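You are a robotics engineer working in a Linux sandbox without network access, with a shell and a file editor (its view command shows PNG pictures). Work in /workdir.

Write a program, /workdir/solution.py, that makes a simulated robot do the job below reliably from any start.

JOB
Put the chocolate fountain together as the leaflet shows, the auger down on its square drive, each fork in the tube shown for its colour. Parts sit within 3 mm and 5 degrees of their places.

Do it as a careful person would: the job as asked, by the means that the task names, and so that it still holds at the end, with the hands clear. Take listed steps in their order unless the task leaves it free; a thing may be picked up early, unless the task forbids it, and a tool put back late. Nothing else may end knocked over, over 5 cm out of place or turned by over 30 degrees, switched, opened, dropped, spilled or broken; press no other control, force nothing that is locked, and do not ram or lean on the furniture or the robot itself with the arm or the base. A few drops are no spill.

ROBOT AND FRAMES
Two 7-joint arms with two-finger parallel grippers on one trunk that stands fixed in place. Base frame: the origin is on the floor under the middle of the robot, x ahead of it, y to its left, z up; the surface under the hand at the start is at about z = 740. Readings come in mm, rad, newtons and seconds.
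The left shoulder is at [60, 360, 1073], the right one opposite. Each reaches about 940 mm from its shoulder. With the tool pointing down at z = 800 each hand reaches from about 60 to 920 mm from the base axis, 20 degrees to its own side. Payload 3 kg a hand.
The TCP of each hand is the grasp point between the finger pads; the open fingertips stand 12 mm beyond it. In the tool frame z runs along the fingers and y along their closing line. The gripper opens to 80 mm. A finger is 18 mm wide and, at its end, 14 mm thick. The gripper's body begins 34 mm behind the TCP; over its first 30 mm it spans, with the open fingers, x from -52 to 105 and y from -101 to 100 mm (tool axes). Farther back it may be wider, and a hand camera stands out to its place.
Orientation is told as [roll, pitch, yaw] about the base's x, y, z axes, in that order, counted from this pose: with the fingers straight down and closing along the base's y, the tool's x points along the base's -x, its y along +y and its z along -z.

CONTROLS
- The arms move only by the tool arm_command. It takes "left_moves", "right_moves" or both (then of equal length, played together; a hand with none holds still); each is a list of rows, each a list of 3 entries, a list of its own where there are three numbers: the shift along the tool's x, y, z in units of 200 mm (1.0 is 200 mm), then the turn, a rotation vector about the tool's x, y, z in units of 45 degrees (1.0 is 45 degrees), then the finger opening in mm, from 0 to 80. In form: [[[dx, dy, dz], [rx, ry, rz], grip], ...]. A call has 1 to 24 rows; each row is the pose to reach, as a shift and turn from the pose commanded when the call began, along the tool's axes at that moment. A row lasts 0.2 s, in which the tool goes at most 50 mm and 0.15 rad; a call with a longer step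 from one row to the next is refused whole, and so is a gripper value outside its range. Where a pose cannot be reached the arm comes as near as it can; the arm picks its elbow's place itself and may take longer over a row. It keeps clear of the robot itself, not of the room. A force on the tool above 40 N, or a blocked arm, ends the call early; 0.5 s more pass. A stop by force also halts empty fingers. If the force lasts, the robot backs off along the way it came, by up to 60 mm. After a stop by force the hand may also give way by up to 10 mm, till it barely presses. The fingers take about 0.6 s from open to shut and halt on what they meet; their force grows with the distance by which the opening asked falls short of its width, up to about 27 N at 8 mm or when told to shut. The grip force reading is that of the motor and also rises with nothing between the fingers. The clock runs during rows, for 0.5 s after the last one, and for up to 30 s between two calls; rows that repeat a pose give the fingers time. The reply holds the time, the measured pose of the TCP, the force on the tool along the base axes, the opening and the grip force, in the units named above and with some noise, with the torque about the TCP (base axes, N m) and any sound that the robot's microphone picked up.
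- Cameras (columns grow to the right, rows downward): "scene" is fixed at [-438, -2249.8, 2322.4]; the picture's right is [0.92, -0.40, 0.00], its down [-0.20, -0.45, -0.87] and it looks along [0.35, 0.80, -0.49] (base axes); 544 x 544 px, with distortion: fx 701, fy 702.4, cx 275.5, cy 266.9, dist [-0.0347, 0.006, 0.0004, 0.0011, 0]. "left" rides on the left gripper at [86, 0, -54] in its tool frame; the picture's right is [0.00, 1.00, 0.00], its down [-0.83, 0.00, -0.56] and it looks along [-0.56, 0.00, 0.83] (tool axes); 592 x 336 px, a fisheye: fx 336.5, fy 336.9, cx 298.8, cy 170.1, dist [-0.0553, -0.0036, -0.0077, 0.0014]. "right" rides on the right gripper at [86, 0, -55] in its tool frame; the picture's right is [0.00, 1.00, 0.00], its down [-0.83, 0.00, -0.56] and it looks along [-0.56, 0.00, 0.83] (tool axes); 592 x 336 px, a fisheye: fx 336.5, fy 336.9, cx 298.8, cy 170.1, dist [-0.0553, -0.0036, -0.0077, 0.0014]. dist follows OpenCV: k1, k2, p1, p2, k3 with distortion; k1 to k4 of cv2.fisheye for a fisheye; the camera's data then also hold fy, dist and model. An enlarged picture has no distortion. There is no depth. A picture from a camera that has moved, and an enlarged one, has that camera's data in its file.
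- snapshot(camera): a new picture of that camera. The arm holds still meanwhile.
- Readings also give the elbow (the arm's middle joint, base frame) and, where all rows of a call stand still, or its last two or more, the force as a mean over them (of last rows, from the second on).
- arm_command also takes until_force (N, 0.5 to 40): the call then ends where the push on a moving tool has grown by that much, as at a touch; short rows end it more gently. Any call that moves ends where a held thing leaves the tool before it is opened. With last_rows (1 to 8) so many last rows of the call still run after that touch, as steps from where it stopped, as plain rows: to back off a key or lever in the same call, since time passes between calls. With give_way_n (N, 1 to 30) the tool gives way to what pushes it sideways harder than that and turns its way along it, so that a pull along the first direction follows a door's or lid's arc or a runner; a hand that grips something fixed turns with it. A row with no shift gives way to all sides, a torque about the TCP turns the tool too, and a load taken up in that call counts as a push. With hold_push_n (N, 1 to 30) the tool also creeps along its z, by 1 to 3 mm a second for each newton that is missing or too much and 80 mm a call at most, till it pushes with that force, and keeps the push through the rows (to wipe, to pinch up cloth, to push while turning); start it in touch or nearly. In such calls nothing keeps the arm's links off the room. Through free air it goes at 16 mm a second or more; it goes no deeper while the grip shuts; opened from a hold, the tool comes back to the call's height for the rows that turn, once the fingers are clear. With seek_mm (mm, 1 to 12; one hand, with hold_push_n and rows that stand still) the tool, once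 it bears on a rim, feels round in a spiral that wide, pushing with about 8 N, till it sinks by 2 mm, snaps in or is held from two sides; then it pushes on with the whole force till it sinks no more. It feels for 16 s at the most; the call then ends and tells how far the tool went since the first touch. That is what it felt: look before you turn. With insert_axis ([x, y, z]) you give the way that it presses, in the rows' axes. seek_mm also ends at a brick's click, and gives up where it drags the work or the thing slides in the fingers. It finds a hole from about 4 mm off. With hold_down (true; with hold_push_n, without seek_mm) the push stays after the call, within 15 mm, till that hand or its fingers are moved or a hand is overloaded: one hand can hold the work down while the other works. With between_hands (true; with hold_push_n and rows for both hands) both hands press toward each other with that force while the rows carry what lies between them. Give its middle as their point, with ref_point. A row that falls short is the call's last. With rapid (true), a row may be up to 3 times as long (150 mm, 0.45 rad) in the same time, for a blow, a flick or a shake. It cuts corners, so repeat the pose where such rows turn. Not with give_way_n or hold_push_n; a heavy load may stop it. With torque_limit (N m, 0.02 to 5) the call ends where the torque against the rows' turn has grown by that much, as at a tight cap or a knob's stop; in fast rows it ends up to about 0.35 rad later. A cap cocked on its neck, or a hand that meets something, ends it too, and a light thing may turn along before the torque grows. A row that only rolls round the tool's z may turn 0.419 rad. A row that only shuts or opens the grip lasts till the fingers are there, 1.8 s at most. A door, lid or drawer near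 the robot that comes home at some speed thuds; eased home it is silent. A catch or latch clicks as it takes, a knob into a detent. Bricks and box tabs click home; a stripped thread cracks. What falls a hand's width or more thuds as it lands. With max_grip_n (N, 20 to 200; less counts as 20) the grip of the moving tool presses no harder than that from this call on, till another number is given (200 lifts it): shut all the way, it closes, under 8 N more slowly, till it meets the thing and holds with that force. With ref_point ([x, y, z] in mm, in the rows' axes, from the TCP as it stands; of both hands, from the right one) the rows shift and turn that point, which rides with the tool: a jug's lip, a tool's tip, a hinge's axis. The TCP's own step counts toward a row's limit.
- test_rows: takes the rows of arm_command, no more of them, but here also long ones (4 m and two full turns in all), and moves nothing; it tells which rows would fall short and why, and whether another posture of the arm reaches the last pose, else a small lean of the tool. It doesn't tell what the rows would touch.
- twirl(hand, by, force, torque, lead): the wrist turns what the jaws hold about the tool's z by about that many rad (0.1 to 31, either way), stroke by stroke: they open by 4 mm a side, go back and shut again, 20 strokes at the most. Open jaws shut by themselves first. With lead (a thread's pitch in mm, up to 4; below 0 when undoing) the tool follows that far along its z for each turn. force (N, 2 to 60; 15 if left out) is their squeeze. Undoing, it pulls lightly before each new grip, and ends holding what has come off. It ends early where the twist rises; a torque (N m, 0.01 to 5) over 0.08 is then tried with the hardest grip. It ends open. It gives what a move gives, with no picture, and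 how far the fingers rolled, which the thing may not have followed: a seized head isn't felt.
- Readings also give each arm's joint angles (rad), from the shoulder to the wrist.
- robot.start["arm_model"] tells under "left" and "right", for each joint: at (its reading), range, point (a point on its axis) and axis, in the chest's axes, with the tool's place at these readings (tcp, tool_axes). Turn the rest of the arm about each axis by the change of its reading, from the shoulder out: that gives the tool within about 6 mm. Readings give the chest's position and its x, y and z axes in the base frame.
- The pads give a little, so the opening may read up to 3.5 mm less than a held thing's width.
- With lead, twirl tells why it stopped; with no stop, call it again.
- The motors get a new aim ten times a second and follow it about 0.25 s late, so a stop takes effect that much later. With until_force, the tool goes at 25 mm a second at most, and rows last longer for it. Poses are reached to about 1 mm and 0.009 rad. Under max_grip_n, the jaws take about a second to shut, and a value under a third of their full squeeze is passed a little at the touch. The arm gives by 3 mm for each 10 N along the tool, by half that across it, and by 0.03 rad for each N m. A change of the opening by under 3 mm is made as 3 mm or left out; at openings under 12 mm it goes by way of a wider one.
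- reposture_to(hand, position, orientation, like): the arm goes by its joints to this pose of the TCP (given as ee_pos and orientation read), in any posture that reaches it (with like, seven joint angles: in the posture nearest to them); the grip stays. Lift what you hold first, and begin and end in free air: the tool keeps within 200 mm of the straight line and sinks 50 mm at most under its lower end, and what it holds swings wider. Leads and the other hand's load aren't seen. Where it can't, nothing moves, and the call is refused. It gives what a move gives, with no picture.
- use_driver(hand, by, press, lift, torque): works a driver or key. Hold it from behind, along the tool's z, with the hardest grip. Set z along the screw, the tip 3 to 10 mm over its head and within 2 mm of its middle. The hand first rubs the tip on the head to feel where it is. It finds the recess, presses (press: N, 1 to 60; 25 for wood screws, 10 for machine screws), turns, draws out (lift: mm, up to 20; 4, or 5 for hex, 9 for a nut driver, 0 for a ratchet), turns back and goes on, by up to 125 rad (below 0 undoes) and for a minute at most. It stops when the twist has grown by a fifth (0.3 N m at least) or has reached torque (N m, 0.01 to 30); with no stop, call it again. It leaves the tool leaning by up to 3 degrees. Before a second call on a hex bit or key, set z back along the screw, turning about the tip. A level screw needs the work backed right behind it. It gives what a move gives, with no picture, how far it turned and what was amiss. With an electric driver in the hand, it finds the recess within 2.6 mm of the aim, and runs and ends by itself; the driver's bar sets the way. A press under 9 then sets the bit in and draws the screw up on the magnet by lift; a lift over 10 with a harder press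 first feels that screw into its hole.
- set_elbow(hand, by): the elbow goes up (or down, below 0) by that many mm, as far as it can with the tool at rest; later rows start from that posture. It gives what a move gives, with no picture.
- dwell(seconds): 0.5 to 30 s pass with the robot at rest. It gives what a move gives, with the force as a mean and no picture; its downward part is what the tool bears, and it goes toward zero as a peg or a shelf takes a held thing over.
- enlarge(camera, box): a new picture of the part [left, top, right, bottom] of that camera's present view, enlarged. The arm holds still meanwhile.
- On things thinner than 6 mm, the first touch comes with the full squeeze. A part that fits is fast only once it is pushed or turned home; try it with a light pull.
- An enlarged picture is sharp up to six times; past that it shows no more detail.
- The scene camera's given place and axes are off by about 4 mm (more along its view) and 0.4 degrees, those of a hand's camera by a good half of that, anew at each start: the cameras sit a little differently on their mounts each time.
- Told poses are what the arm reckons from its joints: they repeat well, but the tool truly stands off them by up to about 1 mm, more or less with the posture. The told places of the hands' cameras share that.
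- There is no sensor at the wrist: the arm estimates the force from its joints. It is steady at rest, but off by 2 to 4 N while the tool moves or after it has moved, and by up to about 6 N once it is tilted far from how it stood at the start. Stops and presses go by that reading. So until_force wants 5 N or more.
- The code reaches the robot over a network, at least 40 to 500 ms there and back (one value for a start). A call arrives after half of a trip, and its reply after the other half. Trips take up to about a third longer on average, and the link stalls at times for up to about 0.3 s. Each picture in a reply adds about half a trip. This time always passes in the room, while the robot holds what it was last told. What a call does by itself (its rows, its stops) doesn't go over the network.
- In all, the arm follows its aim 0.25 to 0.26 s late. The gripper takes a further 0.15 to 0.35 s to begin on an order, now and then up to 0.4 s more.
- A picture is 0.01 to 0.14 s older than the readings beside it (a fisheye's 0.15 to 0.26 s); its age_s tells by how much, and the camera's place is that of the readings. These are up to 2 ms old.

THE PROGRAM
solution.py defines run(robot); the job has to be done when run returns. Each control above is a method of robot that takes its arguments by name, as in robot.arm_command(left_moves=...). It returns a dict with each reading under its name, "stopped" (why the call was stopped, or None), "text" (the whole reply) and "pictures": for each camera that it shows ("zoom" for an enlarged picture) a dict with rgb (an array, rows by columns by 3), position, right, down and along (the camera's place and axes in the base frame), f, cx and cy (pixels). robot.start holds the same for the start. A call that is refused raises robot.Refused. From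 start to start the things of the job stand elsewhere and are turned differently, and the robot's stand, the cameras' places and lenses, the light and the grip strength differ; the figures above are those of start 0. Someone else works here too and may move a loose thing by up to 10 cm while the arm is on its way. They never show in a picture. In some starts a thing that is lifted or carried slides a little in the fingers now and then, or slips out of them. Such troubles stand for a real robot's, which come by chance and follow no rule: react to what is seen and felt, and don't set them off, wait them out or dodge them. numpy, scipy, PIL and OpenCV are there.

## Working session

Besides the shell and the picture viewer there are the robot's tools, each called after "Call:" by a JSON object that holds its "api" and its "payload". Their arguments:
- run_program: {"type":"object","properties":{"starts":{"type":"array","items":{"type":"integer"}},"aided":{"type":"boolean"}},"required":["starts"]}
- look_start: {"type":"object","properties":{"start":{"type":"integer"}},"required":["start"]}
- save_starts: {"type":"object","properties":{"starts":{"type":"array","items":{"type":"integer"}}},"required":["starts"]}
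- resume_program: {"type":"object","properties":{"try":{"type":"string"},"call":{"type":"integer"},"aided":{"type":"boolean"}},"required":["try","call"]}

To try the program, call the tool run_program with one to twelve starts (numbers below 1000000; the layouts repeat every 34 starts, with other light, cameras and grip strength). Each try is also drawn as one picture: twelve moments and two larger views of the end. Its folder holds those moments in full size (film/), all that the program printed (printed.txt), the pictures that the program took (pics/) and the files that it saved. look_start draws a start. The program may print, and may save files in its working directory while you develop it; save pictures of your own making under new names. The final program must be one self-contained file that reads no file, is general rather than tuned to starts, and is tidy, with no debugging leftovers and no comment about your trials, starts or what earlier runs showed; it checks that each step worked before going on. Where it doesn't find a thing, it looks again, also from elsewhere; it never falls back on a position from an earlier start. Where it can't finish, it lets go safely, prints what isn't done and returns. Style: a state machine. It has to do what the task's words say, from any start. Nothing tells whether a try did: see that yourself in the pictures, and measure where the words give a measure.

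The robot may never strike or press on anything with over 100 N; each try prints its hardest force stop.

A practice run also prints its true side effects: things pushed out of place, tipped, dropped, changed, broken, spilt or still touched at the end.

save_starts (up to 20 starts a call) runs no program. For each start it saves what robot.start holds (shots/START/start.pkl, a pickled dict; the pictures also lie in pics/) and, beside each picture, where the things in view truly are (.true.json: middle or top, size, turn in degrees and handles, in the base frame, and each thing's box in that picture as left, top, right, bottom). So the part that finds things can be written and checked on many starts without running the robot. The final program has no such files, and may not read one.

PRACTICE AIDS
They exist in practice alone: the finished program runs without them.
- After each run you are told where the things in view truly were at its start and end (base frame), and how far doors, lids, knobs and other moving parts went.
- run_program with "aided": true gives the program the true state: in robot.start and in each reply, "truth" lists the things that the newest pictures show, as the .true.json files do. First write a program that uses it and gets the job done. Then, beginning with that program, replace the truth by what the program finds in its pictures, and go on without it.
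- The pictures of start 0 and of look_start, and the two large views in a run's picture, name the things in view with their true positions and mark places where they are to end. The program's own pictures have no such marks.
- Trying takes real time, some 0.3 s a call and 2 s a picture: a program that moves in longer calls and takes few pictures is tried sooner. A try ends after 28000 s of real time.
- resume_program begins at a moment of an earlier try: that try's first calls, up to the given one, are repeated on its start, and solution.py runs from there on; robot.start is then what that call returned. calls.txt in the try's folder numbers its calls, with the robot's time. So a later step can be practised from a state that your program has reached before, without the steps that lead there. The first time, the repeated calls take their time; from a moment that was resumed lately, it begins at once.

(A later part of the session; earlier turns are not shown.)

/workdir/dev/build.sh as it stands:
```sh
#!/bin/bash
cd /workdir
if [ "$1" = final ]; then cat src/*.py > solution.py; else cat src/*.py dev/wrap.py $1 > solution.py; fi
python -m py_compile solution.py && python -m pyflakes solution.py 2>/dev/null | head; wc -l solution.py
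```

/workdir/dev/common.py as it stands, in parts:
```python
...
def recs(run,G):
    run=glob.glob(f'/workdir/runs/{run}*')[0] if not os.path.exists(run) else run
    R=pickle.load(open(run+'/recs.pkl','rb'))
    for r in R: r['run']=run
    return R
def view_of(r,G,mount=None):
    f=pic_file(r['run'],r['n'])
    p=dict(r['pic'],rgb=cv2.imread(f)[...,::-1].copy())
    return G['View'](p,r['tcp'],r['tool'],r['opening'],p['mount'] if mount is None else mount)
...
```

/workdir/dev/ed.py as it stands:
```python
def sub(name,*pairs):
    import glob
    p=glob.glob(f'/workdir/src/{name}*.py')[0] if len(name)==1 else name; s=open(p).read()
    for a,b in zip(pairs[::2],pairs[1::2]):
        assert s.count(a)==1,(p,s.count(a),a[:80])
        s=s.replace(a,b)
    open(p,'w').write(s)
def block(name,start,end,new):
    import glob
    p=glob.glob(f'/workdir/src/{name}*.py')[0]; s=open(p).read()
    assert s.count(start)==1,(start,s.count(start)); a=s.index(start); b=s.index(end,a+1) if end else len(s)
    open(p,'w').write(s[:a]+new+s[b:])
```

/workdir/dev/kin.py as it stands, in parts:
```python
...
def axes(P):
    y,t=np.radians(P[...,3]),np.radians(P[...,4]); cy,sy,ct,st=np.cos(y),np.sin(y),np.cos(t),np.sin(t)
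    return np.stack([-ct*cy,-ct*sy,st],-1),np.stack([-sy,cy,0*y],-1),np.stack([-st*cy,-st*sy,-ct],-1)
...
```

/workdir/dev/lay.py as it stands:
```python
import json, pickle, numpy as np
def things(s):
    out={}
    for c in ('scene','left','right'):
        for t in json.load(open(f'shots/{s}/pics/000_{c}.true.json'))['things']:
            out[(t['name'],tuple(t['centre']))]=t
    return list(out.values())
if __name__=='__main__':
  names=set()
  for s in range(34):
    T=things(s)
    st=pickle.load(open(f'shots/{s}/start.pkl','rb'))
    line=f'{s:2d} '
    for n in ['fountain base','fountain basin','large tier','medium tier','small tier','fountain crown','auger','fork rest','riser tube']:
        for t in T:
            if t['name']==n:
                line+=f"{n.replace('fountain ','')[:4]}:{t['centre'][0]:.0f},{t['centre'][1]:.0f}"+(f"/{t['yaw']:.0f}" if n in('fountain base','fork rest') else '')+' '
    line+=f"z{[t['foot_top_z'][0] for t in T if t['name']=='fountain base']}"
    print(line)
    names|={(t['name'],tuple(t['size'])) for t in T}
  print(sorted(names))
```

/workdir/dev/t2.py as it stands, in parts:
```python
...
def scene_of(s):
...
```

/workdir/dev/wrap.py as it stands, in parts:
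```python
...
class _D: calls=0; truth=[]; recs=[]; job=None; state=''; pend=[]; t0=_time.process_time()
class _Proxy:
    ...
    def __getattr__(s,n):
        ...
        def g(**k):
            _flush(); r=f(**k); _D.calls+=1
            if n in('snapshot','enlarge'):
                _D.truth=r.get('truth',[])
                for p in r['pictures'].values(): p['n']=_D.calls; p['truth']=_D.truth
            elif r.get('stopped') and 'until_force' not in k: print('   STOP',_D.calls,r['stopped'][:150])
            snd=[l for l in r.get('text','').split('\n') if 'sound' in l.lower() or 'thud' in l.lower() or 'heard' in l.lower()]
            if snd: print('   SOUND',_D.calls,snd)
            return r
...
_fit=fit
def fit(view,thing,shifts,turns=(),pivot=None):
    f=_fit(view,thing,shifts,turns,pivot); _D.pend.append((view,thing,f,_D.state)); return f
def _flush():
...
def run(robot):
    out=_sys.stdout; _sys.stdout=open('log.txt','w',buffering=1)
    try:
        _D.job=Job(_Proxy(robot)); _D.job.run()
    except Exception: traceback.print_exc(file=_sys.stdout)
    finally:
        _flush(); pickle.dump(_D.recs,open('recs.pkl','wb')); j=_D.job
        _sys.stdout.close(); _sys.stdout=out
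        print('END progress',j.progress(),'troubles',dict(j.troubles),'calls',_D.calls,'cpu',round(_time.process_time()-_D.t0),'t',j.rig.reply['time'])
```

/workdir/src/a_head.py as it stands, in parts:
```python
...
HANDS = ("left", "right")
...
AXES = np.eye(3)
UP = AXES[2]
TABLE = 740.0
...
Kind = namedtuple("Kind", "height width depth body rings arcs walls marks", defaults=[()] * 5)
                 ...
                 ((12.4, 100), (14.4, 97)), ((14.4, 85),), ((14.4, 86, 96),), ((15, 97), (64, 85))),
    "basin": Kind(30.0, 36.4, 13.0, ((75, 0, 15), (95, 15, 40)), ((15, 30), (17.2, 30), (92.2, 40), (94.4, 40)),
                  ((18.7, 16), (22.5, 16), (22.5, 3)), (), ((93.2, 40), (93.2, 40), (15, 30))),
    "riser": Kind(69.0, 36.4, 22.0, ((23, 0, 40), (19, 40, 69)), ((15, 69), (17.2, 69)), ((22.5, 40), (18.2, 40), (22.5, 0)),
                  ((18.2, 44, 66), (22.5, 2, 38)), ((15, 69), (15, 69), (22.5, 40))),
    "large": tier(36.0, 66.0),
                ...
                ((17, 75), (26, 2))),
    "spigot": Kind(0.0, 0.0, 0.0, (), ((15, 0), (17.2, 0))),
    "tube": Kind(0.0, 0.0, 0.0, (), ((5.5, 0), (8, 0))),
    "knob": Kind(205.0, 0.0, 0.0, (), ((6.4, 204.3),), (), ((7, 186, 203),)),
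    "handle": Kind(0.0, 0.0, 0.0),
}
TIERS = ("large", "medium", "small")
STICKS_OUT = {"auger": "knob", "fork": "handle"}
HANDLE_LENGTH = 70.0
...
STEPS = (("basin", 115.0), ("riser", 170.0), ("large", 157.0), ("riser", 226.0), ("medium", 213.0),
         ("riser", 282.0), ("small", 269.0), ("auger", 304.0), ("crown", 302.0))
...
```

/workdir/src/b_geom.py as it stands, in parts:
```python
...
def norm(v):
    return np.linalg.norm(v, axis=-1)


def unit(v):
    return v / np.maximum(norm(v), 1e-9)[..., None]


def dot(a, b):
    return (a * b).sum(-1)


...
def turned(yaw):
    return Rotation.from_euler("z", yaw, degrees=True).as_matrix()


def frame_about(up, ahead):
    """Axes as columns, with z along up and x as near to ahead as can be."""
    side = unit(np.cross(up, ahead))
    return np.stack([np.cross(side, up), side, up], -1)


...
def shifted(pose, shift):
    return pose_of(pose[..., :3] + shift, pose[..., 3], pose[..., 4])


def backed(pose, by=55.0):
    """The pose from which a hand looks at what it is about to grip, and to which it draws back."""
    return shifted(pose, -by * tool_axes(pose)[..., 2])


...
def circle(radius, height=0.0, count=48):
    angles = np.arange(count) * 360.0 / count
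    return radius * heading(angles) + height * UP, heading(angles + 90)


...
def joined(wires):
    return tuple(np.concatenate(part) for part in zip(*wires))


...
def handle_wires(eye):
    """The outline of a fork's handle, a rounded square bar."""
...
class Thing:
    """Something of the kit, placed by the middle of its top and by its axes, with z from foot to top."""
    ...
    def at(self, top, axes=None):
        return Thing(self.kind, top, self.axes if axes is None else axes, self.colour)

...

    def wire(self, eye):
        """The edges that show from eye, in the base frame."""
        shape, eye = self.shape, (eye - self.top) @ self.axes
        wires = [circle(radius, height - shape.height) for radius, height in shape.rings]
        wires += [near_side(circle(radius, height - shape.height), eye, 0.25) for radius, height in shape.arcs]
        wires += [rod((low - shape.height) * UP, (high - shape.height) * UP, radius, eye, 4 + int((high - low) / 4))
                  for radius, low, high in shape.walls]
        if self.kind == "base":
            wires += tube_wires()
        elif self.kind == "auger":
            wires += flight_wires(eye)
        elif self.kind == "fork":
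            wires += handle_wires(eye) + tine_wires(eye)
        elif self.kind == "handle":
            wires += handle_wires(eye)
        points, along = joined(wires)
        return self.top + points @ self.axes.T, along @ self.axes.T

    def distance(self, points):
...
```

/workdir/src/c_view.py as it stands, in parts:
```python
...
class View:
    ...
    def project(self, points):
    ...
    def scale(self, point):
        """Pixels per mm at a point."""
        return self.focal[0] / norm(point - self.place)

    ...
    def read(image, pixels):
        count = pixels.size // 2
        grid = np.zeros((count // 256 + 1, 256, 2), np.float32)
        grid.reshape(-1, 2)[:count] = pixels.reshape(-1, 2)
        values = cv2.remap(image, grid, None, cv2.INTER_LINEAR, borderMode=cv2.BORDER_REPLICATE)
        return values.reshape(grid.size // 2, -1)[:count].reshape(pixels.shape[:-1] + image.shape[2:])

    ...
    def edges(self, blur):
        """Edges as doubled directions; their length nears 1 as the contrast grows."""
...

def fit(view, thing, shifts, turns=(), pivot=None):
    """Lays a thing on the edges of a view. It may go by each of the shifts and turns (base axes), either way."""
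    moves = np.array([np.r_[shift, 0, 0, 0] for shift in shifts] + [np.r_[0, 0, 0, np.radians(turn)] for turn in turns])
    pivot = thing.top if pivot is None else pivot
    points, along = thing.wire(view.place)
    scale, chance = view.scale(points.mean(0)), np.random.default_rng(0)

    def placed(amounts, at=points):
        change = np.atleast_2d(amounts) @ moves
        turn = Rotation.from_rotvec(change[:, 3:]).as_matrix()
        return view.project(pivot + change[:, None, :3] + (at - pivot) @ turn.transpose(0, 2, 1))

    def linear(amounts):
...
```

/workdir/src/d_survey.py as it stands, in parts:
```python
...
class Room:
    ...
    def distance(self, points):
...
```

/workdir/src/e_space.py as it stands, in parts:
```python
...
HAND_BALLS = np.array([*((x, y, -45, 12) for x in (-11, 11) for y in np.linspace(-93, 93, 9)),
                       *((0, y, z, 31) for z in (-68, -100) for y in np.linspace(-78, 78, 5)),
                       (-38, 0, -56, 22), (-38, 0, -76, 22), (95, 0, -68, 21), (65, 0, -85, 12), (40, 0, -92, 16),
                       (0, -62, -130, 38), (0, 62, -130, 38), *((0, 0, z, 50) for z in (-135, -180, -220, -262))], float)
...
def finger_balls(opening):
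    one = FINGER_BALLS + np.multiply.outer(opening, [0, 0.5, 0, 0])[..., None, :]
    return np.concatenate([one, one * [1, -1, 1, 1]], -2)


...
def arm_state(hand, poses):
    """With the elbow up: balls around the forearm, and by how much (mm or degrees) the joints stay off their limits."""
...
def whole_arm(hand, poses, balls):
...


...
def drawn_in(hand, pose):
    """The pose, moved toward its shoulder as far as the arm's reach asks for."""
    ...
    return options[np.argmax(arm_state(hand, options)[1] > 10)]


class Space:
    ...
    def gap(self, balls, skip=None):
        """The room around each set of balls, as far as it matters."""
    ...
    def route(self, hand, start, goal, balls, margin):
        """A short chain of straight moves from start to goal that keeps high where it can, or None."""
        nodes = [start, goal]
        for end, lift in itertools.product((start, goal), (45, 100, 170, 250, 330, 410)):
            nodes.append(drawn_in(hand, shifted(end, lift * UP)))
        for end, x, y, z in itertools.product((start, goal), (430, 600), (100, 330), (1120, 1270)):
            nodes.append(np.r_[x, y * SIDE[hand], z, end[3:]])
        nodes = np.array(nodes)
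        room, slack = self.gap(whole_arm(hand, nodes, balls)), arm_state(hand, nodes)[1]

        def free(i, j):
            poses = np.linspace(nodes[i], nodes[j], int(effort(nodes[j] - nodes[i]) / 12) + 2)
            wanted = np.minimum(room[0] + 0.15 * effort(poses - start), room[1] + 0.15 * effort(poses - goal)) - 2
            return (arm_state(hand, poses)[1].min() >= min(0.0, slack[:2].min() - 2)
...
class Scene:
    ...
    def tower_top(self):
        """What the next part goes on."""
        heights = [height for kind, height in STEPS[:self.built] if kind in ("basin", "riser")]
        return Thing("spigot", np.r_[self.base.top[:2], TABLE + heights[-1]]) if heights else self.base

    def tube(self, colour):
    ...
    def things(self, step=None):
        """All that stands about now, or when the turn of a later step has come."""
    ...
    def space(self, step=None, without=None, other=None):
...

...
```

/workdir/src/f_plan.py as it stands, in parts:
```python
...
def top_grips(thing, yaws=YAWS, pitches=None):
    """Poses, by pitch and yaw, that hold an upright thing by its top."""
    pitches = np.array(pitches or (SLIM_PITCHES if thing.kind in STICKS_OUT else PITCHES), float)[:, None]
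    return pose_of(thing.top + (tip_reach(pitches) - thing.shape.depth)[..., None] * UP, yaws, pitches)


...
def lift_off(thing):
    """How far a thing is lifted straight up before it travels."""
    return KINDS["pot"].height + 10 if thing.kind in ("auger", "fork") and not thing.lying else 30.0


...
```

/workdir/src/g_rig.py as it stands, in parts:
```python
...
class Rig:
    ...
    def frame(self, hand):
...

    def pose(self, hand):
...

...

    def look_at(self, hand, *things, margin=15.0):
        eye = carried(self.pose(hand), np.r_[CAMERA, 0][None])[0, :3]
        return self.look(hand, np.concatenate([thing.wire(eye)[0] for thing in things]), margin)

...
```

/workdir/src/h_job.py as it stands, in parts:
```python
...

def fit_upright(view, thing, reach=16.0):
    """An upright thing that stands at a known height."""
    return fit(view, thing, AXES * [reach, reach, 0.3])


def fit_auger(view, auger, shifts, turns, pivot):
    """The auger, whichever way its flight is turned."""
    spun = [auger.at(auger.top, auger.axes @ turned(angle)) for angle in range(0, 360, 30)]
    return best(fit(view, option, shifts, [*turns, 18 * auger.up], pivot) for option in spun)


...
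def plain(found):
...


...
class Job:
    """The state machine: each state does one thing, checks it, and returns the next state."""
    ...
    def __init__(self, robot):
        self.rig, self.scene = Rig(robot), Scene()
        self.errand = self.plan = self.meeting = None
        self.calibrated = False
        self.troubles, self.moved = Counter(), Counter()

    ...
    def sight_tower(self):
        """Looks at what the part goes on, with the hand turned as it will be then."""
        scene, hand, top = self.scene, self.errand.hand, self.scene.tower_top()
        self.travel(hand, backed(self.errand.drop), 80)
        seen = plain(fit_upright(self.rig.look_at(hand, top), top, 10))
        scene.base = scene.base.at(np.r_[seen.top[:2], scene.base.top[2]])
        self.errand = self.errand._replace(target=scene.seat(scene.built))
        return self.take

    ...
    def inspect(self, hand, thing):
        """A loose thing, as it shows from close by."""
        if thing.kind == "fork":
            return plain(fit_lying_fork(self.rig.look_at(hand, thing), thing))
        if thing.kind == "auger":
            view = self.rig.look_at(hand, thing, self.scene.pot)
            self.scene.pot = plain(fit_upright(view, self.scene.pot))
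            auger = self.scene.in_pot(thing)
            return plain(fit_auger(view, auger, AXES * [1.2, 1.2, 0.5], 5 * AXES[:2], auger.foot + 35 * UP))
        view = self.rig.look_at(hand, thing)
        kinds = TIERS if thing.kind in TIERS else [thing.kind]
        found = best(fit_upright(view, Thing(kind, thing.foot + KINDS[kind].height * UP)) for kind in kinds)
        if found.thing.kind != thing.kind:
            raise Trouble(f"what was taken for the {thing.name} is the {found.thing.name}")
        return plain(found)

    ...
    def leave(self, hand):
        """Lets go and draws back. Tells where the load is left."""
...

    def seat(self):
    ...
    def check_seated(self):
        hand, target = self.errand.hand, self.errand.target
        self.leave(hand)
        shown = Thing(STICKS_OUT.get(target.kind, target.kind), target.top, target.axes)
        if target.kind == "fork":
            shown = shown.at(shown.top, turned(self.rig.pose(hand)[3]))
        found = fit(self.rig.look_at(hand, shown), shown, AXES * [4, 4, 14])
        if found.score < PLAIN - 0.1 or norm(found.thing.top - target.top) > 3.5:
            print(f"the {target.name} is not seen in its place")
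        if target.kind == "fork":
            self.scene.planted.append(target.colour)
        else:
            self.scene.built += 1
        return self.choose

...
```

View /workdir/v/a.png

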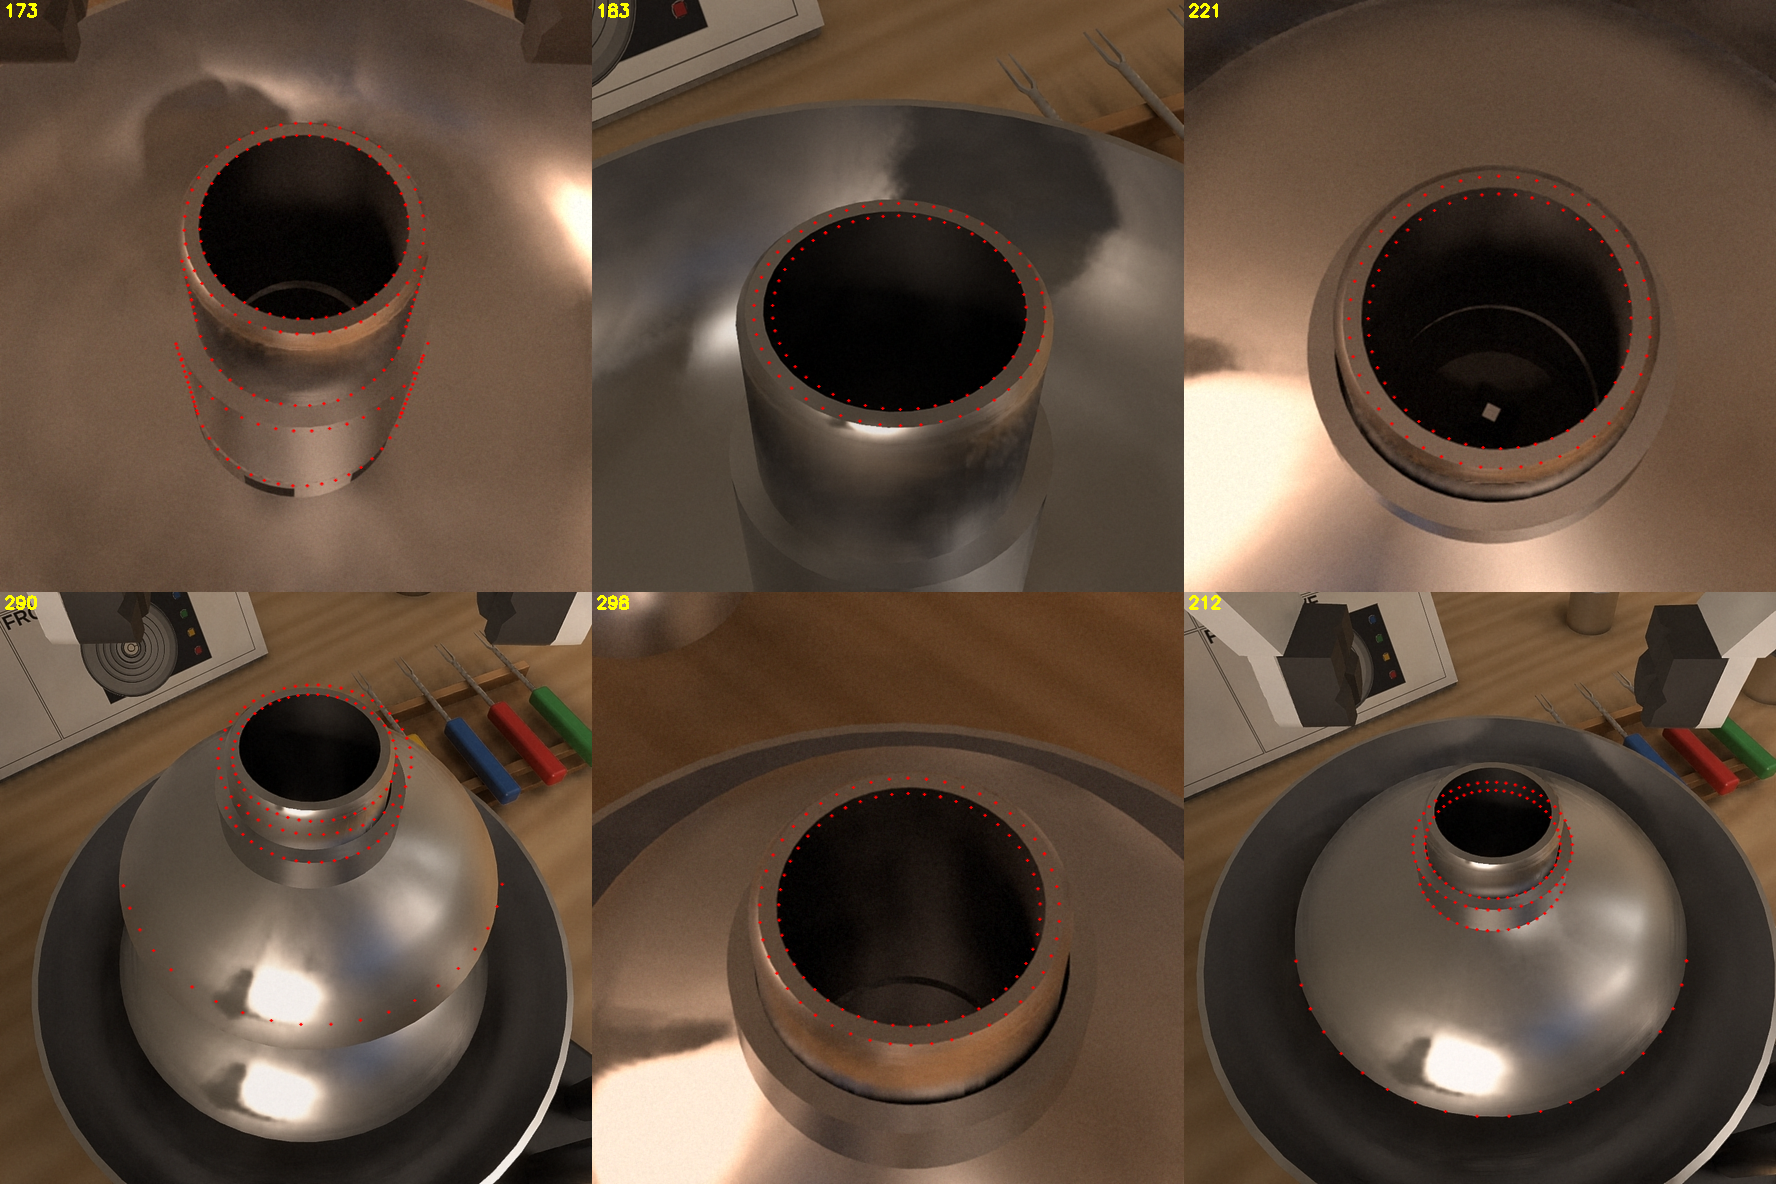

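```bash
cd /workdir/dev; cat > t8.py <<'EOF'
from t2 import *
np.set_printoptions(suppress=True,precision=1,linewidth=200)
S=scene_of(10); S.built=5; S.loose=[t for t in S.loose if t.kind in('small','auger','fork') or t.top[0]>800]
goal=backed(np.array([824,-326,799,0,0.])); start=backed(np.array([581,-7,1012,37.5,0]))
balls=np.r_[HAND_BALLS,finger_balls(80.)]
sp=S.space()
for lift in (0,20,45,70,100,170,250,330):
    p=shifted(goal,lift*UP); q=drawn_in('right',p); print(lift,arm_state('right',p)[1],q,arm_state('right',q)[1],sp.gap(whole_arm('right',q,balls)))
print(sp.route('right',start,goal,balls,22))
EOF
python t8.py; grep -n "far\b" ../runs/021_start10/log.txt | head -3
cat > p6.py <<'EOF'
import p1
from p1 import *
np.set_printoptions(precision=2)
R=[r for run in('021_start0','021_start10') for r in recs(run,globals()) if r['found'][0] in('spigot','riser','basin') and r['state']!='calibrate' and r['score']>0.45]
for off in (8,20,40):
  acc={}
  for r in R:
    v=view_of(r,globals()); v.log=np.log(cv2.GaussianBlur(v.rgb.astype(np.float32),(0,0),0.7)+off); th=Thing(*r['found'])
    out=[]
    for rad,rng in ((15,np.arange(14.2,16.3,.1)),(17,np.arange(16.6,18.4,.1))):
        E=v.edges(0.1*v.scale(th.top)); P,al=circle(1.,0,72); sc=[]
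        offs=np.array([(x,y,0) for x in np.arange(-1.2,1.3,.2) for y in np.arange(-1.2,1.3,.2)])
        top=th.top.copy()
        if r['state']!='seat': top[2]=r['guess'][1][2]; top[:2]+=(top[2]-th.top[2])*(v.place-top)[:2]/(v.place-top)[2]
        for q in rng:
            px=v.project(top+q*P+offs[:,None]); n=unit(v.project(top+q*P+.1*al)-v.project(top+q*P))[:,::-1]*[1,-1]
            sc.append(dot(v.read(E,px),np.stack([n[:,0]**2-n[:,1]**2,2*n[:,0]*n[:,1]],-1)).mean(1).max())
        out+=[rng[np.argmax(sc)],max(sc)]
    acc.setdefault((r['state'],th.kind),[]).append(out+[v.scale(th.top)])
  for k,a in acc.items(): print(off,k,len(a),np.median(a,0))
EOF
cd ..; python dev/p6.py
```

```text
16:   mounts {'left': [3.52, 0.96, -1.84, 0.08, -0.14, 0.01], 'right': [1.64, 2.3, -4.03, 0.03, -0.06, 0.07]} [581.3  -6.8 840. ] -168.8057732021383 left 584.0 far 1017.1999999999955
8 ('take', 'basin') 2 [15.15  0.89 16.6   0.65  2.39]
8 ('seat', 'basin') 2 [15.05  0.68 16.6   0.47  3.28]
8 ('check_seated', 'basin') 2 [15.1   0.91 16.6   0.68  2.39]
8 ('sight_tower', 'spigot') 16 [15.4   0.89 17.5   0.56  8.6 ]
8 ('take', 'riser') 5 [15.3   0.86 17.6   0.73  6.71]
8 ('seat', 'riser') 4 [15.1   0.81 16.9   0.46  5.87]
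8 ('check_seated', 'riser') 4 [15.3   0.9  17.6   0.6   6.57]
20 ('take', 'basin') 2 [15.2   0.86 16.6   0.63  2.39]
20 ('seat', 'basin') 2 [15.1   0.64 16.6   0.45  3.28]
20 ('check_seated', 'basin') 2 [15.1   0.89 16.6   0.65  2.39]
20 ('sight_tower', 'spigot') 16 [15.4   0.86 17.5   0.53  8.6 ]
20 ('take', 'riser') 5 [15.3   0.83 17.6   0.71  6.71]
20 ('seat', 'riser') 4 [15.15  0.78 16.9   0.45  5.87]
20 ('check_seated', 'riser') 4 [15.3   0.88 17.6   0.58  6.57]
40 ('take', 'basin') 2 [15.25  0.82 16.6   0.59  2.39]
40 ('seat', 'basin') 2 [15.1   0.59 16.6   0.42  3.28]
40 ('check_seated', 'basin') 2 [15.2   0.86 16.6   0.61  2.39]
40 ('sight_tower', 'spigot') 16 [15.4   0.83 17.5   0.49  8.6 ]
40 ('take', 'riser') 5 [15.3   0.79 17.6   0.68  6.71]
40 ('seat', 'riser') 4 [15.2   0.75 16.9   0.43  5.87]
40 ('check_seated', 'riser') 4 [15.3   0.85 17.6   0.54  6.57]Traceback (most recent call last):
  File "/workdir/dev/t8.py", line 3, in <module>
    S=scene_of(10); S.built=5; S.loose=[t for t in S.loose if t.kind in('small','auger','fork') or t.top[0]>800]
  File "/workdir/dev/t2.py", line 9, in scene_of
    TT=things(s); T=truth(TT); sh=np.array(SH.get(s,(0,0)))
  File "/workdir/dev/lay.py", line 5, in things
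    for t in json.load(open(f'shots/{s}/pics/000_{c}.true.json'))['things']:
                       ~~~~^^^^^^^^^^^^^^^^^^^^^^^^^^^^^^^^^^^^^
FileNotFoundError: [Errno 2] No such file or directory: 'shots/10/pics/000_scene.true.json'
```

```bash
cd /workdir; python dev/t8.py
```

```text
0 37.137448200469635 [ 824. -326.  854.    0.    0.] 37.137448200469635 40.108482360839844
20 37.196546973516206 [ 824. -326.  874.    0.    0.] 37.196546973516206 34.0
45 36.43973402466111 [ 824. -326.  899.    0.    0.] 36.43973402466111 9.0
70 34.76299126993092 [ 824. -326.  924.    0.    0.] 34.76299126993092 -16.0
100 31.546401556434034 [ 824. -326.  954.    0.    0.] 31.546401556434034 -46.0
170 19.044667601886886 [ 824. -326. 1024.    0.    0.] 19.044667601886886 -50.0
250 -3.3861679936210294 [ 809.  -326.7 1104.     0.     0. ] 10.746682254675875 -50.0
330 -33.74521999714045 [ 764.1 -328.7 1184.     0.     0. ] 20.089217843167376 -16.059326383094003
[[ 430.  -330.  1120.    37.5    0. ]
 [ 824.  -326.   854.     0.     0. ]]
```

```bash
cd /workdir/dev; python - <<'EOF'
from ed import *
sub('e','''        for end, lift in itertools.product((start, goal), (45, 100, 170, 250, 330, 410)):
            nodes.append(drawn_in(hand, shifted(end, lift * UP)))
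''','''        for end, lift, pull in itertools.product((start, goal), (45, 100, 170, 250, 330, 410), (0, 130)):
            nodes.append(drawn_in(hand, shifted(end, [-pull, 0, lift])))
''','''        heights = [height for kind, height in STEPS[:self.built] if kind in ("basin", "riser")]
        return Thing("spigot", np.r_[self.base.top[:2], TABLE + heights[-1]]) if heights else self.base
''','''        return [self.base, *(self.seat(step) for step in range(self.built) if STEPS[step][0] in ("basin", "riser"))][-1]
''')
sub('a','((15, 30), (17.2, 30), (92.2','((15.2, 30), (17.4, 30), (92.2','((15, 69), (17.2, 69)), ((22.5, 40), (18.2, 40), (22.5, 0)),\n                  ((18.2, 44, 66)','((15.3, 69), (17.5, 69)), ((22.5, 40), (18.5, 40), (22.5, 0)),\n                  ((18.5, 44, 66)',
'    "spigot": Kind(0.0, 0.0, 0.0, (), ((15, 0), (17.2, 0))),\n','','''    "knob": Kind(205.0, 0.0, 0.0, (), ((6.4, 204.3),), (), ((7, 186, 203),)),
    "handle": Kind(0.0, 0.0, 0.0),
''','','STICKS_OUT = {"auger": "knob", "fork": "handle"}','SLIM = ("auger", "fork")')
sub('f','in STICKS_OUT','in SLIM','in ("auger", "fork") and','in SLIM and')
sub('b','''    def wire(self, eye):
        """The edges that show from eye, in the base frame."""
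        shape, eye = self.shape, (eye - self.top) @ self.axes
''','''    def wire(self, camera, among=()):
        """The edges that show from a place, in the base frame, without those that other things hide."""
        shape, eye = self.shape, (camera - self.top) @ self.axes
''','''        elif self.kind == "handle":
            wires += handle_wires(eye)
        points, along = joined(wires)
        return self.top + points @ self.axes.T, along @ self.axes.T
''','''        points, along = (part @ self.axes.T for part in joined(wires))
        rays = self.top + points[:, None] + np.arange(2, 150, 3)[:, None] * unit(camera - self.top - points)[:, None]
        shown = np.ones(len(points), bool)
        for other in among:
            if norm(other.top - self.top) > 0.01:
                shown &= other.distance(rays).min(1) > -1
        shown |= shown.sum() < 12
        return self.top + points[shown], along[shown]
''')
sub('c','def fit(view, thing, shifts, turns=(), pivot=None):','def fit(view, thing, shifts, turns=(), pivot=None, among=()):','thing.wire(view.place)','thing.wire(view.place, among)')
sub('g','''    def look_at(self, hand, *things, margin=15.0):''','''    def look_at(self, hand, *things, among=()):''','thing.wire(eye)[0] for thing in things]), margin)','thing.wire(eye, among)[0] for thing in things]))')
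sub('h','''def fit_upright(view, thing, reach=16.0):''','''def fit_upright(view, thing, reach=16.0, among=()):''','AXES * [reach, reach, 0.3])','AXES * [reach, reach, 0.3], among=among)',
'def fit_auger(view, auger, shifts, turns, pivot):','def fit_auger(view, auger, shifts, turns, pivot, among):','18 * auger.up], pivot)','18 * auger.up], pivot, among)',
'auger.foot + 35 * UP))','auger.foot + 35 * UP, [self.scene.pot]))',
'''        seen = plain(fit_upright(self.rig.look_at(hand, top), top, 10))
''','''        seen = plain(fit_upright(self.rig.look_at(hand, top, among=scene.things()), top, 10, scene.things()))
''','''        shown = Thing(STICKS_OUT.get(target.kind, target.kind), target.top, target.axes)
        if target.kind == "fork":
            shown = shown.at(shown.top, turned(self.rig.pose(hand)[3]))
        found = fit(self.rig.look_at(hand, shown), shown, AXES * [4, 4, 14])
''','''        shown, among = target.at(target.top, frame_about(UP, left.axes[:, 0])), self.scene.things()
        found = fit(self.rig.look_at(hand, shown, among=among), shown, AXES * [4, 4, 14], among=among)
''','''        self.leave(hand)
        shown''','''        left = self.leave(hand)
        shown''','in STICKS_OUT','in SLIM')
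sub('wrap.py','def fit(view,thing,shifts,turns=(),pivot=None):\n    f=_fit(view,thing,shifts,turns,pivot);','def fit(view,thing,*a,**k):\n    f=_fit(view,thing,*a,**k);',
"""        _D.job=Job(_Proxy(robot)); _D.job.run()""","""        _D.job=Job(_Proxy(robot)); _D.job.MOST_TROUBLES=globals().get('_MOST',Job.MOST_TROUBLES); _D.job.run()""",
"""            elif r.get('stopped') and 'until_force' not in k: print('   STOP',_D.calls,r['stopped'][:150])""",
"""            elif r.get('stopped') and ('until_force' not in k or 'left the' in r['stopped']): print('   STOP',_D.calls,r['stopped'][:70],[r[h+'_ee_pos'] for h in HANDS if h+'_moves' in k])""")
EOF
cat > x3.py <<'EOF'
_MOST=2
EOF
cd ..; dev/build.sh dev/x3.py; python dev/t8.py | tail -3
```

```text
1625 solution.py
[[ 694. -326. 1024.    0.    0.]
 [ 694. -326.  954.    0.    0.]
 [ 824. -326.  854.    0.    0.]]
```

Call:
{"api": "run_program", "payload": {"starts": [10,18,29,2], "aided": true}}

```text
start 10: the program ran to its end; ended at 1247 s after 736 calls; force stops 0; side effects: none; picture: runs/022_start10/film.png
truly, at the start (base frame, mm): fountain base middle [549.0, -13.0, 797.0], turned -169.0 degrees; fountain basin middle [484.0, 238.0, 760.0], turned -176.0 degrees; riser tube middle [828.0, -325.0, 774.0], turned -161.0 degrees; large tier middle [508.0, 455.0, 758.0], turned -143.0 degrees; riser tube middle [524.0, -236.0, 774.0], turned 146.0 degrees; medium tier middle [701.0, 444.0, 757.0], turned 142.0 degrees; riser tube middle [659.0, -374.0, 774.0], turned -137.0 degrees; small tier middle [723.0, 210.0, 756.0], turned -34.0 degrees; fountain crown middle [767.0, -77.0, 756.0], turned -116.0 degrees; auger middle [732.0, 316.0, 850.0], turned -105.0 degrees; dipping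 fork middle [667.0, -245.0, 760.0], turned -103.0 degrees; dipping fork middle [683.0, -175.0, 760.0], turned -103.0 degrees; dipping fork middle [659.0, -280.0, 760.0], turned -103.0 degrees; dipping fork middle [675.0, -210.0, 760.0], turned -103.0 degrees; fork rest middle [659.0, -225.0, 749.0], turned -103.0 degrees; narrow pot middle [732.0, 316.0, 777.0], turned -105.0 degrees
truly, at the end (base frame, mm): fountain base middle [549.0, -13.0, 797.0], turned -169.0 degrees; fountain basin middle [582.0, -7.0, 845.0], turned 173.0 degrees; riser tube middle [583.0, -8.0, 987.0], turned -125.0 degrees; large tier middle [582.0, -8.0, 879.0], turned 176.0 degrees; riser tube middle [582.0, -8.0, 876.0], turned 162.0 degrees; medium tier middle [583.0, -8.0, 936.0], turned 126.0 degrees; riser tube middle [582.0, -8.0, 931.0], turned -173.0 degrees; small tier middle [583.0, -8.0, 993.0], turned -22.0 degrees; fountain crown middle [583.0, -9.0, 1025.0], turned 57.0 degrees; auger middle [581.0, -7.0, 941.0], turned -167.0 degrees; dipping fork middle [446.0, 25.0, 832.0], turned -80.0 degrees; dipping fork middle [452.0, -14.0, 832.0], turned -57.0 degrees; dipping fork middle [460.0, -50.0, 832.0], turned -102.0 degrees; dipping fork middle [467.0, -88.0, 832.0], turned -80.0 degrees; door slab middle [531.0, -495.0, 774.0], turned -90.0 degrees; side wall middle [573.0, -495.0, 776.0], turned -90.0 degrees
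END progress 13 troubles {2: 1} calls 736 cpu 63 t 1247.0

start 18: the program ran to its end; ended at 586 s after 396 calls; force stops 0; side effects: none; picture: runs/022_start18/film.png
truly, at the start (base frame, mm): fountain base middle [577.0, -19.0, 797.0], turned -19.0 degrees; fountain basin middle [551.0, 243.0, 760.0], turned -87.0 degrees; riser tube middle [775.0, -88.0, 774.0], turned 138.0 degrees; large tier middle [546.0, 447.0, 758.0], turned 67.0 degrees; riser tube middle [441.0, -283.0, 774.0], turned 150.0 degrees; medium tier middle [844.0, 402.0, 757.0], turned 59.0 degrees; riser tube middle [856.0, -230.0, 774.0], turned -12.0 degrees; small tier middle [739.0, 184.0, 756.0], turned -20.0 degrees; fountain crown middle [778.0, 43.0, 756.0], turned 85.0 degrees; auger middle [763.0, 279.0, 850.0], turned -89.0 degrees; dipping fork middle [643.0, -257.0, 760.0], turned -79.0 degrees; dipping fork middle [629.0, -187.0, 760.0], turned -79.0 degrees; dipping fork middle [650.0, -293.0, 760.0], turned -79.0 degrees; dipping fork middle [636.0, -222.0, 760.0], turned -79.0 degrees; narrow pot middle [763.0, 279.0, 777.0], turned -89.0 degrees; fork rest middle [628.0, -242.0, 749.0], turned -79.0 degrees
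truly, at the end (base frame, mm): fountain base middle [577.0, -19.0, 797.0], turned -19.0 degrees; fountain basin middle [547.0, -7.0, 845.0], turned -111.0 degrees; large tier middle [547.0, -7.0, 879.0], turned 22.0 degrees; medium tier middle [547.0, -8.0, 936.0], turned 97.0 degrees; riser tube middle [547.0, -8.0, 987.0], turned 10.0 degrees; small tier middle [547.0, -7.0, 993.0], turned -95.0 degrees; fountain crown middle [309.0, -140.0, 756.0], turned 100.0 degrees; auger middle [763.0, 279.0, 850.0], turned -89.0 degrees; dipping fork middle [643.0, -257.0, 760.0], turned -79.0 degrees; dipping fork middle [629.0, -187.0, 760.0], turned -79.0 degrees; dipping fork middle [650.0, -293.0, 760.0], turned -79.0 degrees; dipping fork middle [636.0, -222.0, 760.0], turned -79.0 degrees; narrow pot middle [763.0, 279.0, 777.0], turned -89.0 degrees; leaflet middle [929.0, 78.0, 873.0], turned -92.0 degrees; door slab middle [531.0, -495.0, 774.0], turned -90.0 degrees; side wall middle [573.0, -495.0, 776.0], turned -90.0 degrees
END progress 7 troubles {7: 2} calls 396 cpu 45 t 586.1

start 29: the program ran to its end; ended at 515 s after 296 calls; force stops 0; side effects: none; picture: runs/022_start29/film.png
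truly, at the start (base frame, mm): fountain base middle [525.0, 25.0, 797.0], turned 5.0 degrees; fountain basin middle [558.0, 270.0, 760.0], turned 9.0 degrees; riser tube middle [874.0, -229.0, 774.0], turned -159.0 degrees; large tier middle [507.0, 479.0, 758.0], turned 84.0 degrees; riser tube middle [727.0, -355.0, 774.0], turned 158.0 degrees; medium tier middle [800.0, 428.0, 757.0], turned 176.0 degrees; riser tube middle [383.0, -141.0, 774.0], turned 135.0 degrees; small tier middle [746.0, 169.0, 756.0], turned -23.0 degrees; fountain crown middle [749.0, -5.0, 756.0], turned 39.0 degrees; auger middle [727.0, 293.0, 850.0], turned -125.0 degrees; dipping fork middle [642.0, -232.0, 760.0], turned -85.0 degrees; dipping fork middle [636.0, -161.0, 760.0], turned -85.0 degrees; dipping fork middle [645.0, -268.0, 760.0], turned -85.0 degrees; dipping fork middle [639.0, -196.0, 760.0], turned -85.0 degrees; fork rest middle [629.0, -215.0, 749.0], turned -85.0 degrees; narrow pot middle [727.0, 293.0, 777.0], turned -125.0 degrees
truly, at the end (base frame, mm): fountain base middle [525.0, 25.0, 797.0], turned 5.0 degrees; fountain basin middle [493.0, 23.0, 845.0], turned -23.0 degrees; riser tube middle [859.0, -190.0, 763.0], turned -163.0 degrees; riser tube middle [494.0, 24.0, 932.0], turned 179.0 degrees; medium tier middle [494.0, 24.0, 936.0], turned 85.0 degrees; riser tube middle [493.0, 23.0, 876.0], turned 180.0 degrees; small tier middle [746.0, 169.0, 756.0], turned -23.0 degrees; fountain crown middle [749.0, -5.0, 756.0], turned 39.0 degrees; auger middle [727.0, 293.0, 850.0], turned -125.0 degrees; dipping fork middle [642.0, -232.0, 760.0], turned -85.0 degrees; dipping fork middle [636.0, -161.0, 760.0], turned -85.0 degrees; dipping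 fork middle [645.0, -268.0, 760.0], turned -85.0 degrees; dipping fork middle [639.0, -196.0, 760.0], turned -85.0 degrees; fork rest middle [629.0, -215.0, 749.0], turned -85.0 degrees; gable wall middle [699.0, -495.0, 796.0], turned -90.0 degrees; leaflet middle [929.0, 107.0, 873.0], turned -88.0 degrees
END progress 5 troubles {5: 2} calls 296 cpu 30 t 514.6

start 2: the program ran to its end; ended at 664 s after 373 calls; force stops 0; side effects: none; picture: runs/022_start2/film.png
truly, at the start (base frame, mm): fountain base middle [583.0, 9.0, 797.0], turned -100.0 degrees; fountain basin middle [664.0, 275.0, 760.0], turned -104.0 degrees; riser tube middle [791.0, -152.0, 774.0], turned 4.0 degrees; large tier middle [567.0, 496.0, 758.0], turned 146.0 degrees; riser tube middle [530.0, -353.0, 774.0], turned -86.0 degrees; medium tier middle [799.0, 480.0, 757.0], turned 70.0 degrees; riser tube middle [496.0, -195.0, 774.0], turned 69.0 degrees; small tier middle [769.0, 87.0, 756.0], turned -31.0 degrees; fountain crown middle [804.0, -36.0, 756.0], turned -113.0 degrees; auger middle [896.0, 292.0, 850.0], turned -92.0 degrees; dipping fork middle [676.0, -229.0, 760.0], turned -80.0 degrees; dipping fork middle [664.0, -158.0, 760.0], turned -80.0 degrees; dipping fork middle [682.0, -264.0, 760.0], turned -80.0 degrees; dipping fork middle [670.0, -194.0, 760.0], turned -80.0 degrees; fork rest middle [661.0, -213.0, 749.0], turned -80.0 degrees; side wall middle [623.0, -495.0, 776.0], turned -90.0 degrees
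truly, at the end (base frame, mm): fountain base middle [583.0, 9.0, 797.0], turned -100.0 degrees; fountain basin middle [590.0, 42.0, 845.0], turned -127.0 degrees; riser tube middle [591.0, 41.0, 931.0], turned 26.0 degrees; large tier middle [590.0, 42.0, 879.0], turned 48.0 degrees; riser tube middle [591.0, 41.0, 987.0], turned -35.0 degrees; medium tier middle [592.0, 41.0, 936.0], turned -13.0 degrees; riser tube middle [591.0, 41.0, 876.0], turned 92.0 degrees; small tier middle [591.0, 41.0, 993.0], turned -121.0 degrees; fountain crown middle [310.0, 240.0, 756.0], turned 74.0 degrees; auger middle [896.0, 292.0, 850.0], turned -92.0 degrees; dipping fork middle [676.0, -229.0, 760.0], turned -80.0 degrees; dipping fork middle [664.0, -158.0, 760.0], turned -80.0 degrees; dipping fork middle [682.0, -264.0, 760.0], turned -80.0 degrees; dipping fork middle [670.0, -194.0, 760.0], turned -80.0 degrees; fork rest middle [661.0, -213.0, 749.0], turned -80.0 degrees; leaflet middle [967.0, 18.0, 873.0], turned -92.0 degrees
END progress 7 troubles {7: 2} calls 373 cpu 44 t 663.7
```

```bash
cd /workdir; cat > dev/sum.py <<'EOF'
import sys,glob,re
# prints only the noteworthy lines of the logs of a run
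for d in sorted(glob.glob(f'/workdir/runs/{sys.argv[1]}*'),key=lambda d:int(d.split('start')[-1])):
    print('==',d.split('/')[-1]); last=None; shown=None; nd=0
    for l in open(d+'/log.txt'):
        l=l.rstrip(); show=False
        if l.startswith('['):
            if ' take ' in l: last=l
            show=' aside ' in l or 'give_up' in l or 'finish' in l; nd=0; state=l.split()[2]
            if show: shown=last
        elif 'fit#' in l:
            sc=float(re.search(r' (-?[01]\.\d\d) d',l).group(1)); m=re.search(r'ERR\[(.*?)\]',l); e=max(abs(float(x)) for x in m.group(1).split()) if m else 0
            d_=max(abs(float(x)) for x in re.search(r' d\[(.*?)\]',l).group(1).split())
            show=(sc<0.48 or e>2.6 or (d_>3 and state in('seat','plant','check_seated','put_aside','hand_over')) or d_>12) and state!='calibrate'
            l=l+' '+state
        elif 'down#' in l: nd+=1; show=nd>1 or abs(float(l.split()[2]))>2.5
        elif 'go#' in l: show=float(l.split('off')[1].split()[0])>5 or abs(float(l.split('swivel')[1].split()[0]))>35
        else: show=not l.startswith(('forks,','   mounts','    (array'))
        if show:
            if last is not shown: print(re.sub(r' +',' ',last)[:130]); shown=last
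            print(re.sub(r'(?<=\S) +',' ',l)[:int(sys.argv[2]) if len(sys.argv)>2 else 150])
EOF
python dev/sum.py 022
```

```text
== 022_start2
[70 t137] take aside crown left 19 pick[ 804.5 -36.5 773.6 -210. 24. ] drop[310. 240. 773.6 -22.5 24. ]
[317 t570] take seat small tier left 16 pick[768.5 86.5 776.1 60. 17. ] drop[ 591.2 41.5 1012.1 -30. 17. ]
choose: there is no way to take the next thing
choose: there is no way to take the next thing
[373 t664] give_up
not done: auger, crown, red fork, yellow fork, green fork, blue fork
== 022_start10
[69 t130] take aside crown left 20 pick[ 764. -80. 773.1 -210. 17. ] drop[ 310. -140. 773.1 -60. 17. ]
[107 t206] take seat basin right 22 pick[483.5 235. 769. 52.5 0. ] drop[581.4 -6.9 854. 37.5 0. ]
   fit#123 basin 0.65 d[ 0.7 0. -6.7] up[0.2 0.1] 2nd 0.51 ERR[ 1.3 -2.1 -0.4] tilt0 seat
[177 t313] take seat large tier left 21 pick[506. 452.5 777. 15. 0. ] drop[582.6 -8.7 898. -37.5 0. ]
   STOP 193 stopped in row 4 (left hand): the held thing left the tool; the comman [[446.6, 356.7, 1052.2]]
   SOUND 193 ['heard: thud']
seat: the large tier has slipped out of the fingers
[426 t719] take seat auger left 19 pick[731. 313. 950.4 -7.5 -20. ] drop[ 582. -7. 1041.4 -37.5 -20. ]
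   down#450 high 13.4 foot-off [ 1.2 -1.4] yaw -38 F[-1.3, 0.8, 1.7]
   down#453 high 12.7 foot-off [ 0.6 -1.7] yaw -56 F[-1.8, -0.2, -0.5]
   down#459 high 10.0 foot-off [-0.7 -1.6] yaw -61 F[-0.5, -0.1, -2.2]
   down#464 high 12.6 foot-off [ 2.1 -2.2] yaw -51 F[0.5, -0.5, 0.9]
   down#467 high 1.3 foot-off [ 1.5 -2.1] yaw -66 F[0.5, -0.3, 2.5]
[516 t856] take hand over blue fork right 23 pick[ 653.9 -206.6 766.2 166.8 0. ] drop[468.8 -85.8 899. 10. 0. ]
   fit#541 blue fork 0.73 d[ 1.3 -2. -4.7] up[ 0.2 -0.5] ERR[ 0.4 -1.4 -3.7] tilt0 hand_over
[567 t944] take hand over red fork right 23 pick[ 645.5 -241.8 766.2 166.9 0. ] drop[449.1 26.4 899. 10. 0. ]
   fit#593 red fork 0.73 d[ 0.8 -2.6 -4.8] up[ 0.1 -0.4] ERR[ 0.8 -1.9 -4.3] tilt0 hand_over
   fit#605 red fork 0.83 d[-1.8 -0.4 3.5] up[-0.6 -0.3] ERR[0.9 0.6 0.1] tilt1 plant
[618 t1037] take hand over green fork right 22 pick[ 637.5 -277. 766.5 166.9 0. ] drop[462.2 -48.4 899. 10. 0. ]
   fit#644 green fork 0.74 d[-0.1 0.2 -3.7] up[-0.5 0.6] ERR[ 0.5 -0.8 -2.2] tilt1 hand_over
[671 t1131] take hand over yellow fork right 18 pick[ 669.7 -173. 768.3 160.5 -15. ] drop[455.7 -11. 899. 10. 0. ]
   fit#698 yellow fork 0.74 d[-0.1 2.7 -4.3] up[-1.4 3.6] ERR[ 0.8 -1.4 -3.2] tilt4 hand_over
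[730 t1236] finish
the fountain is assembled
== 022_start18
[74 t123] take aside crown left 18 pick[774.5 40. 772.1 -22.5 -8. ] drop[ 310. -140. 772.1 -7.5 -8. ]
[351 t521] take seat auger left 16 pick[761. 275.5 950.9 15. -30. ] drop[ 548.1 -7.6 1041.9 -22.5 -30. ]
   fit#356 pot 0.38 d[16. 10.1 0. ] up[0. 0.] ERR[14. 6.6 0.5] tilt0 take
take: the pot is not where it was
[391 t579] take seat auger left 16 pick[764. 277. 950.9 15. -30. ] drop[ 546.5 -9.5 1041.9 -22.5 -30. ]
   fit#396 pot 0.36 d[12.8 8.7 -0. ] up[0. 0.] ERR[13.8 6.7 0.5] tilt0 take
take: the pot is not where it was
[396 t586] give_up
not done: auger, crown, red fork, yellow fork, green fork, blue fork
== 022_start29
[74 t149] take seat basin left 22 pick[558.5 266.5 769. -7.5 0. ] drop[493.1 22.9 854. -37.5 0. ]
   fit#94 basin 0.55 d[-1.3 1.2 -4.6] up[-1.9 -0.1] ERR[-0.4 -0.1 2.9] tilt0 seat
   down#101 high 8.8 foot-off [-0.1 1.6] yaw -38 F[-1.8, 3.6, -2.8]
   fit#104 basin 0.64 d[ 0.7 -0.5 -4.8] up[-0. 0.2] ERR[ 0.4 -0.4 1. ] tilt1 seat
   down#110 high 1.1 foot-off [0. 0.6] yaw -38 F[0.5, -0.9, -2.7]
[280 t488] take seat riser right 16 pick[ 873.5 -230. 800.9 15. -15. ] drop[ 494.2 23. 1013.9 45. -15. ]
   STOP 295 stopped in row 4 (right hand): the held thing left the tool; the comma [[872.4, -230.1, 875.1]]
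seat: the right arm was stopped: stopped in row 4 (right hand): the held thing left the tool; the commanded pose is now the measured one
recover: the riser has slipped out of the fingers
[296 t515] give_up
not done: riser, small, auger, crown, red fork, yellow fork, green fork, blue fork
```

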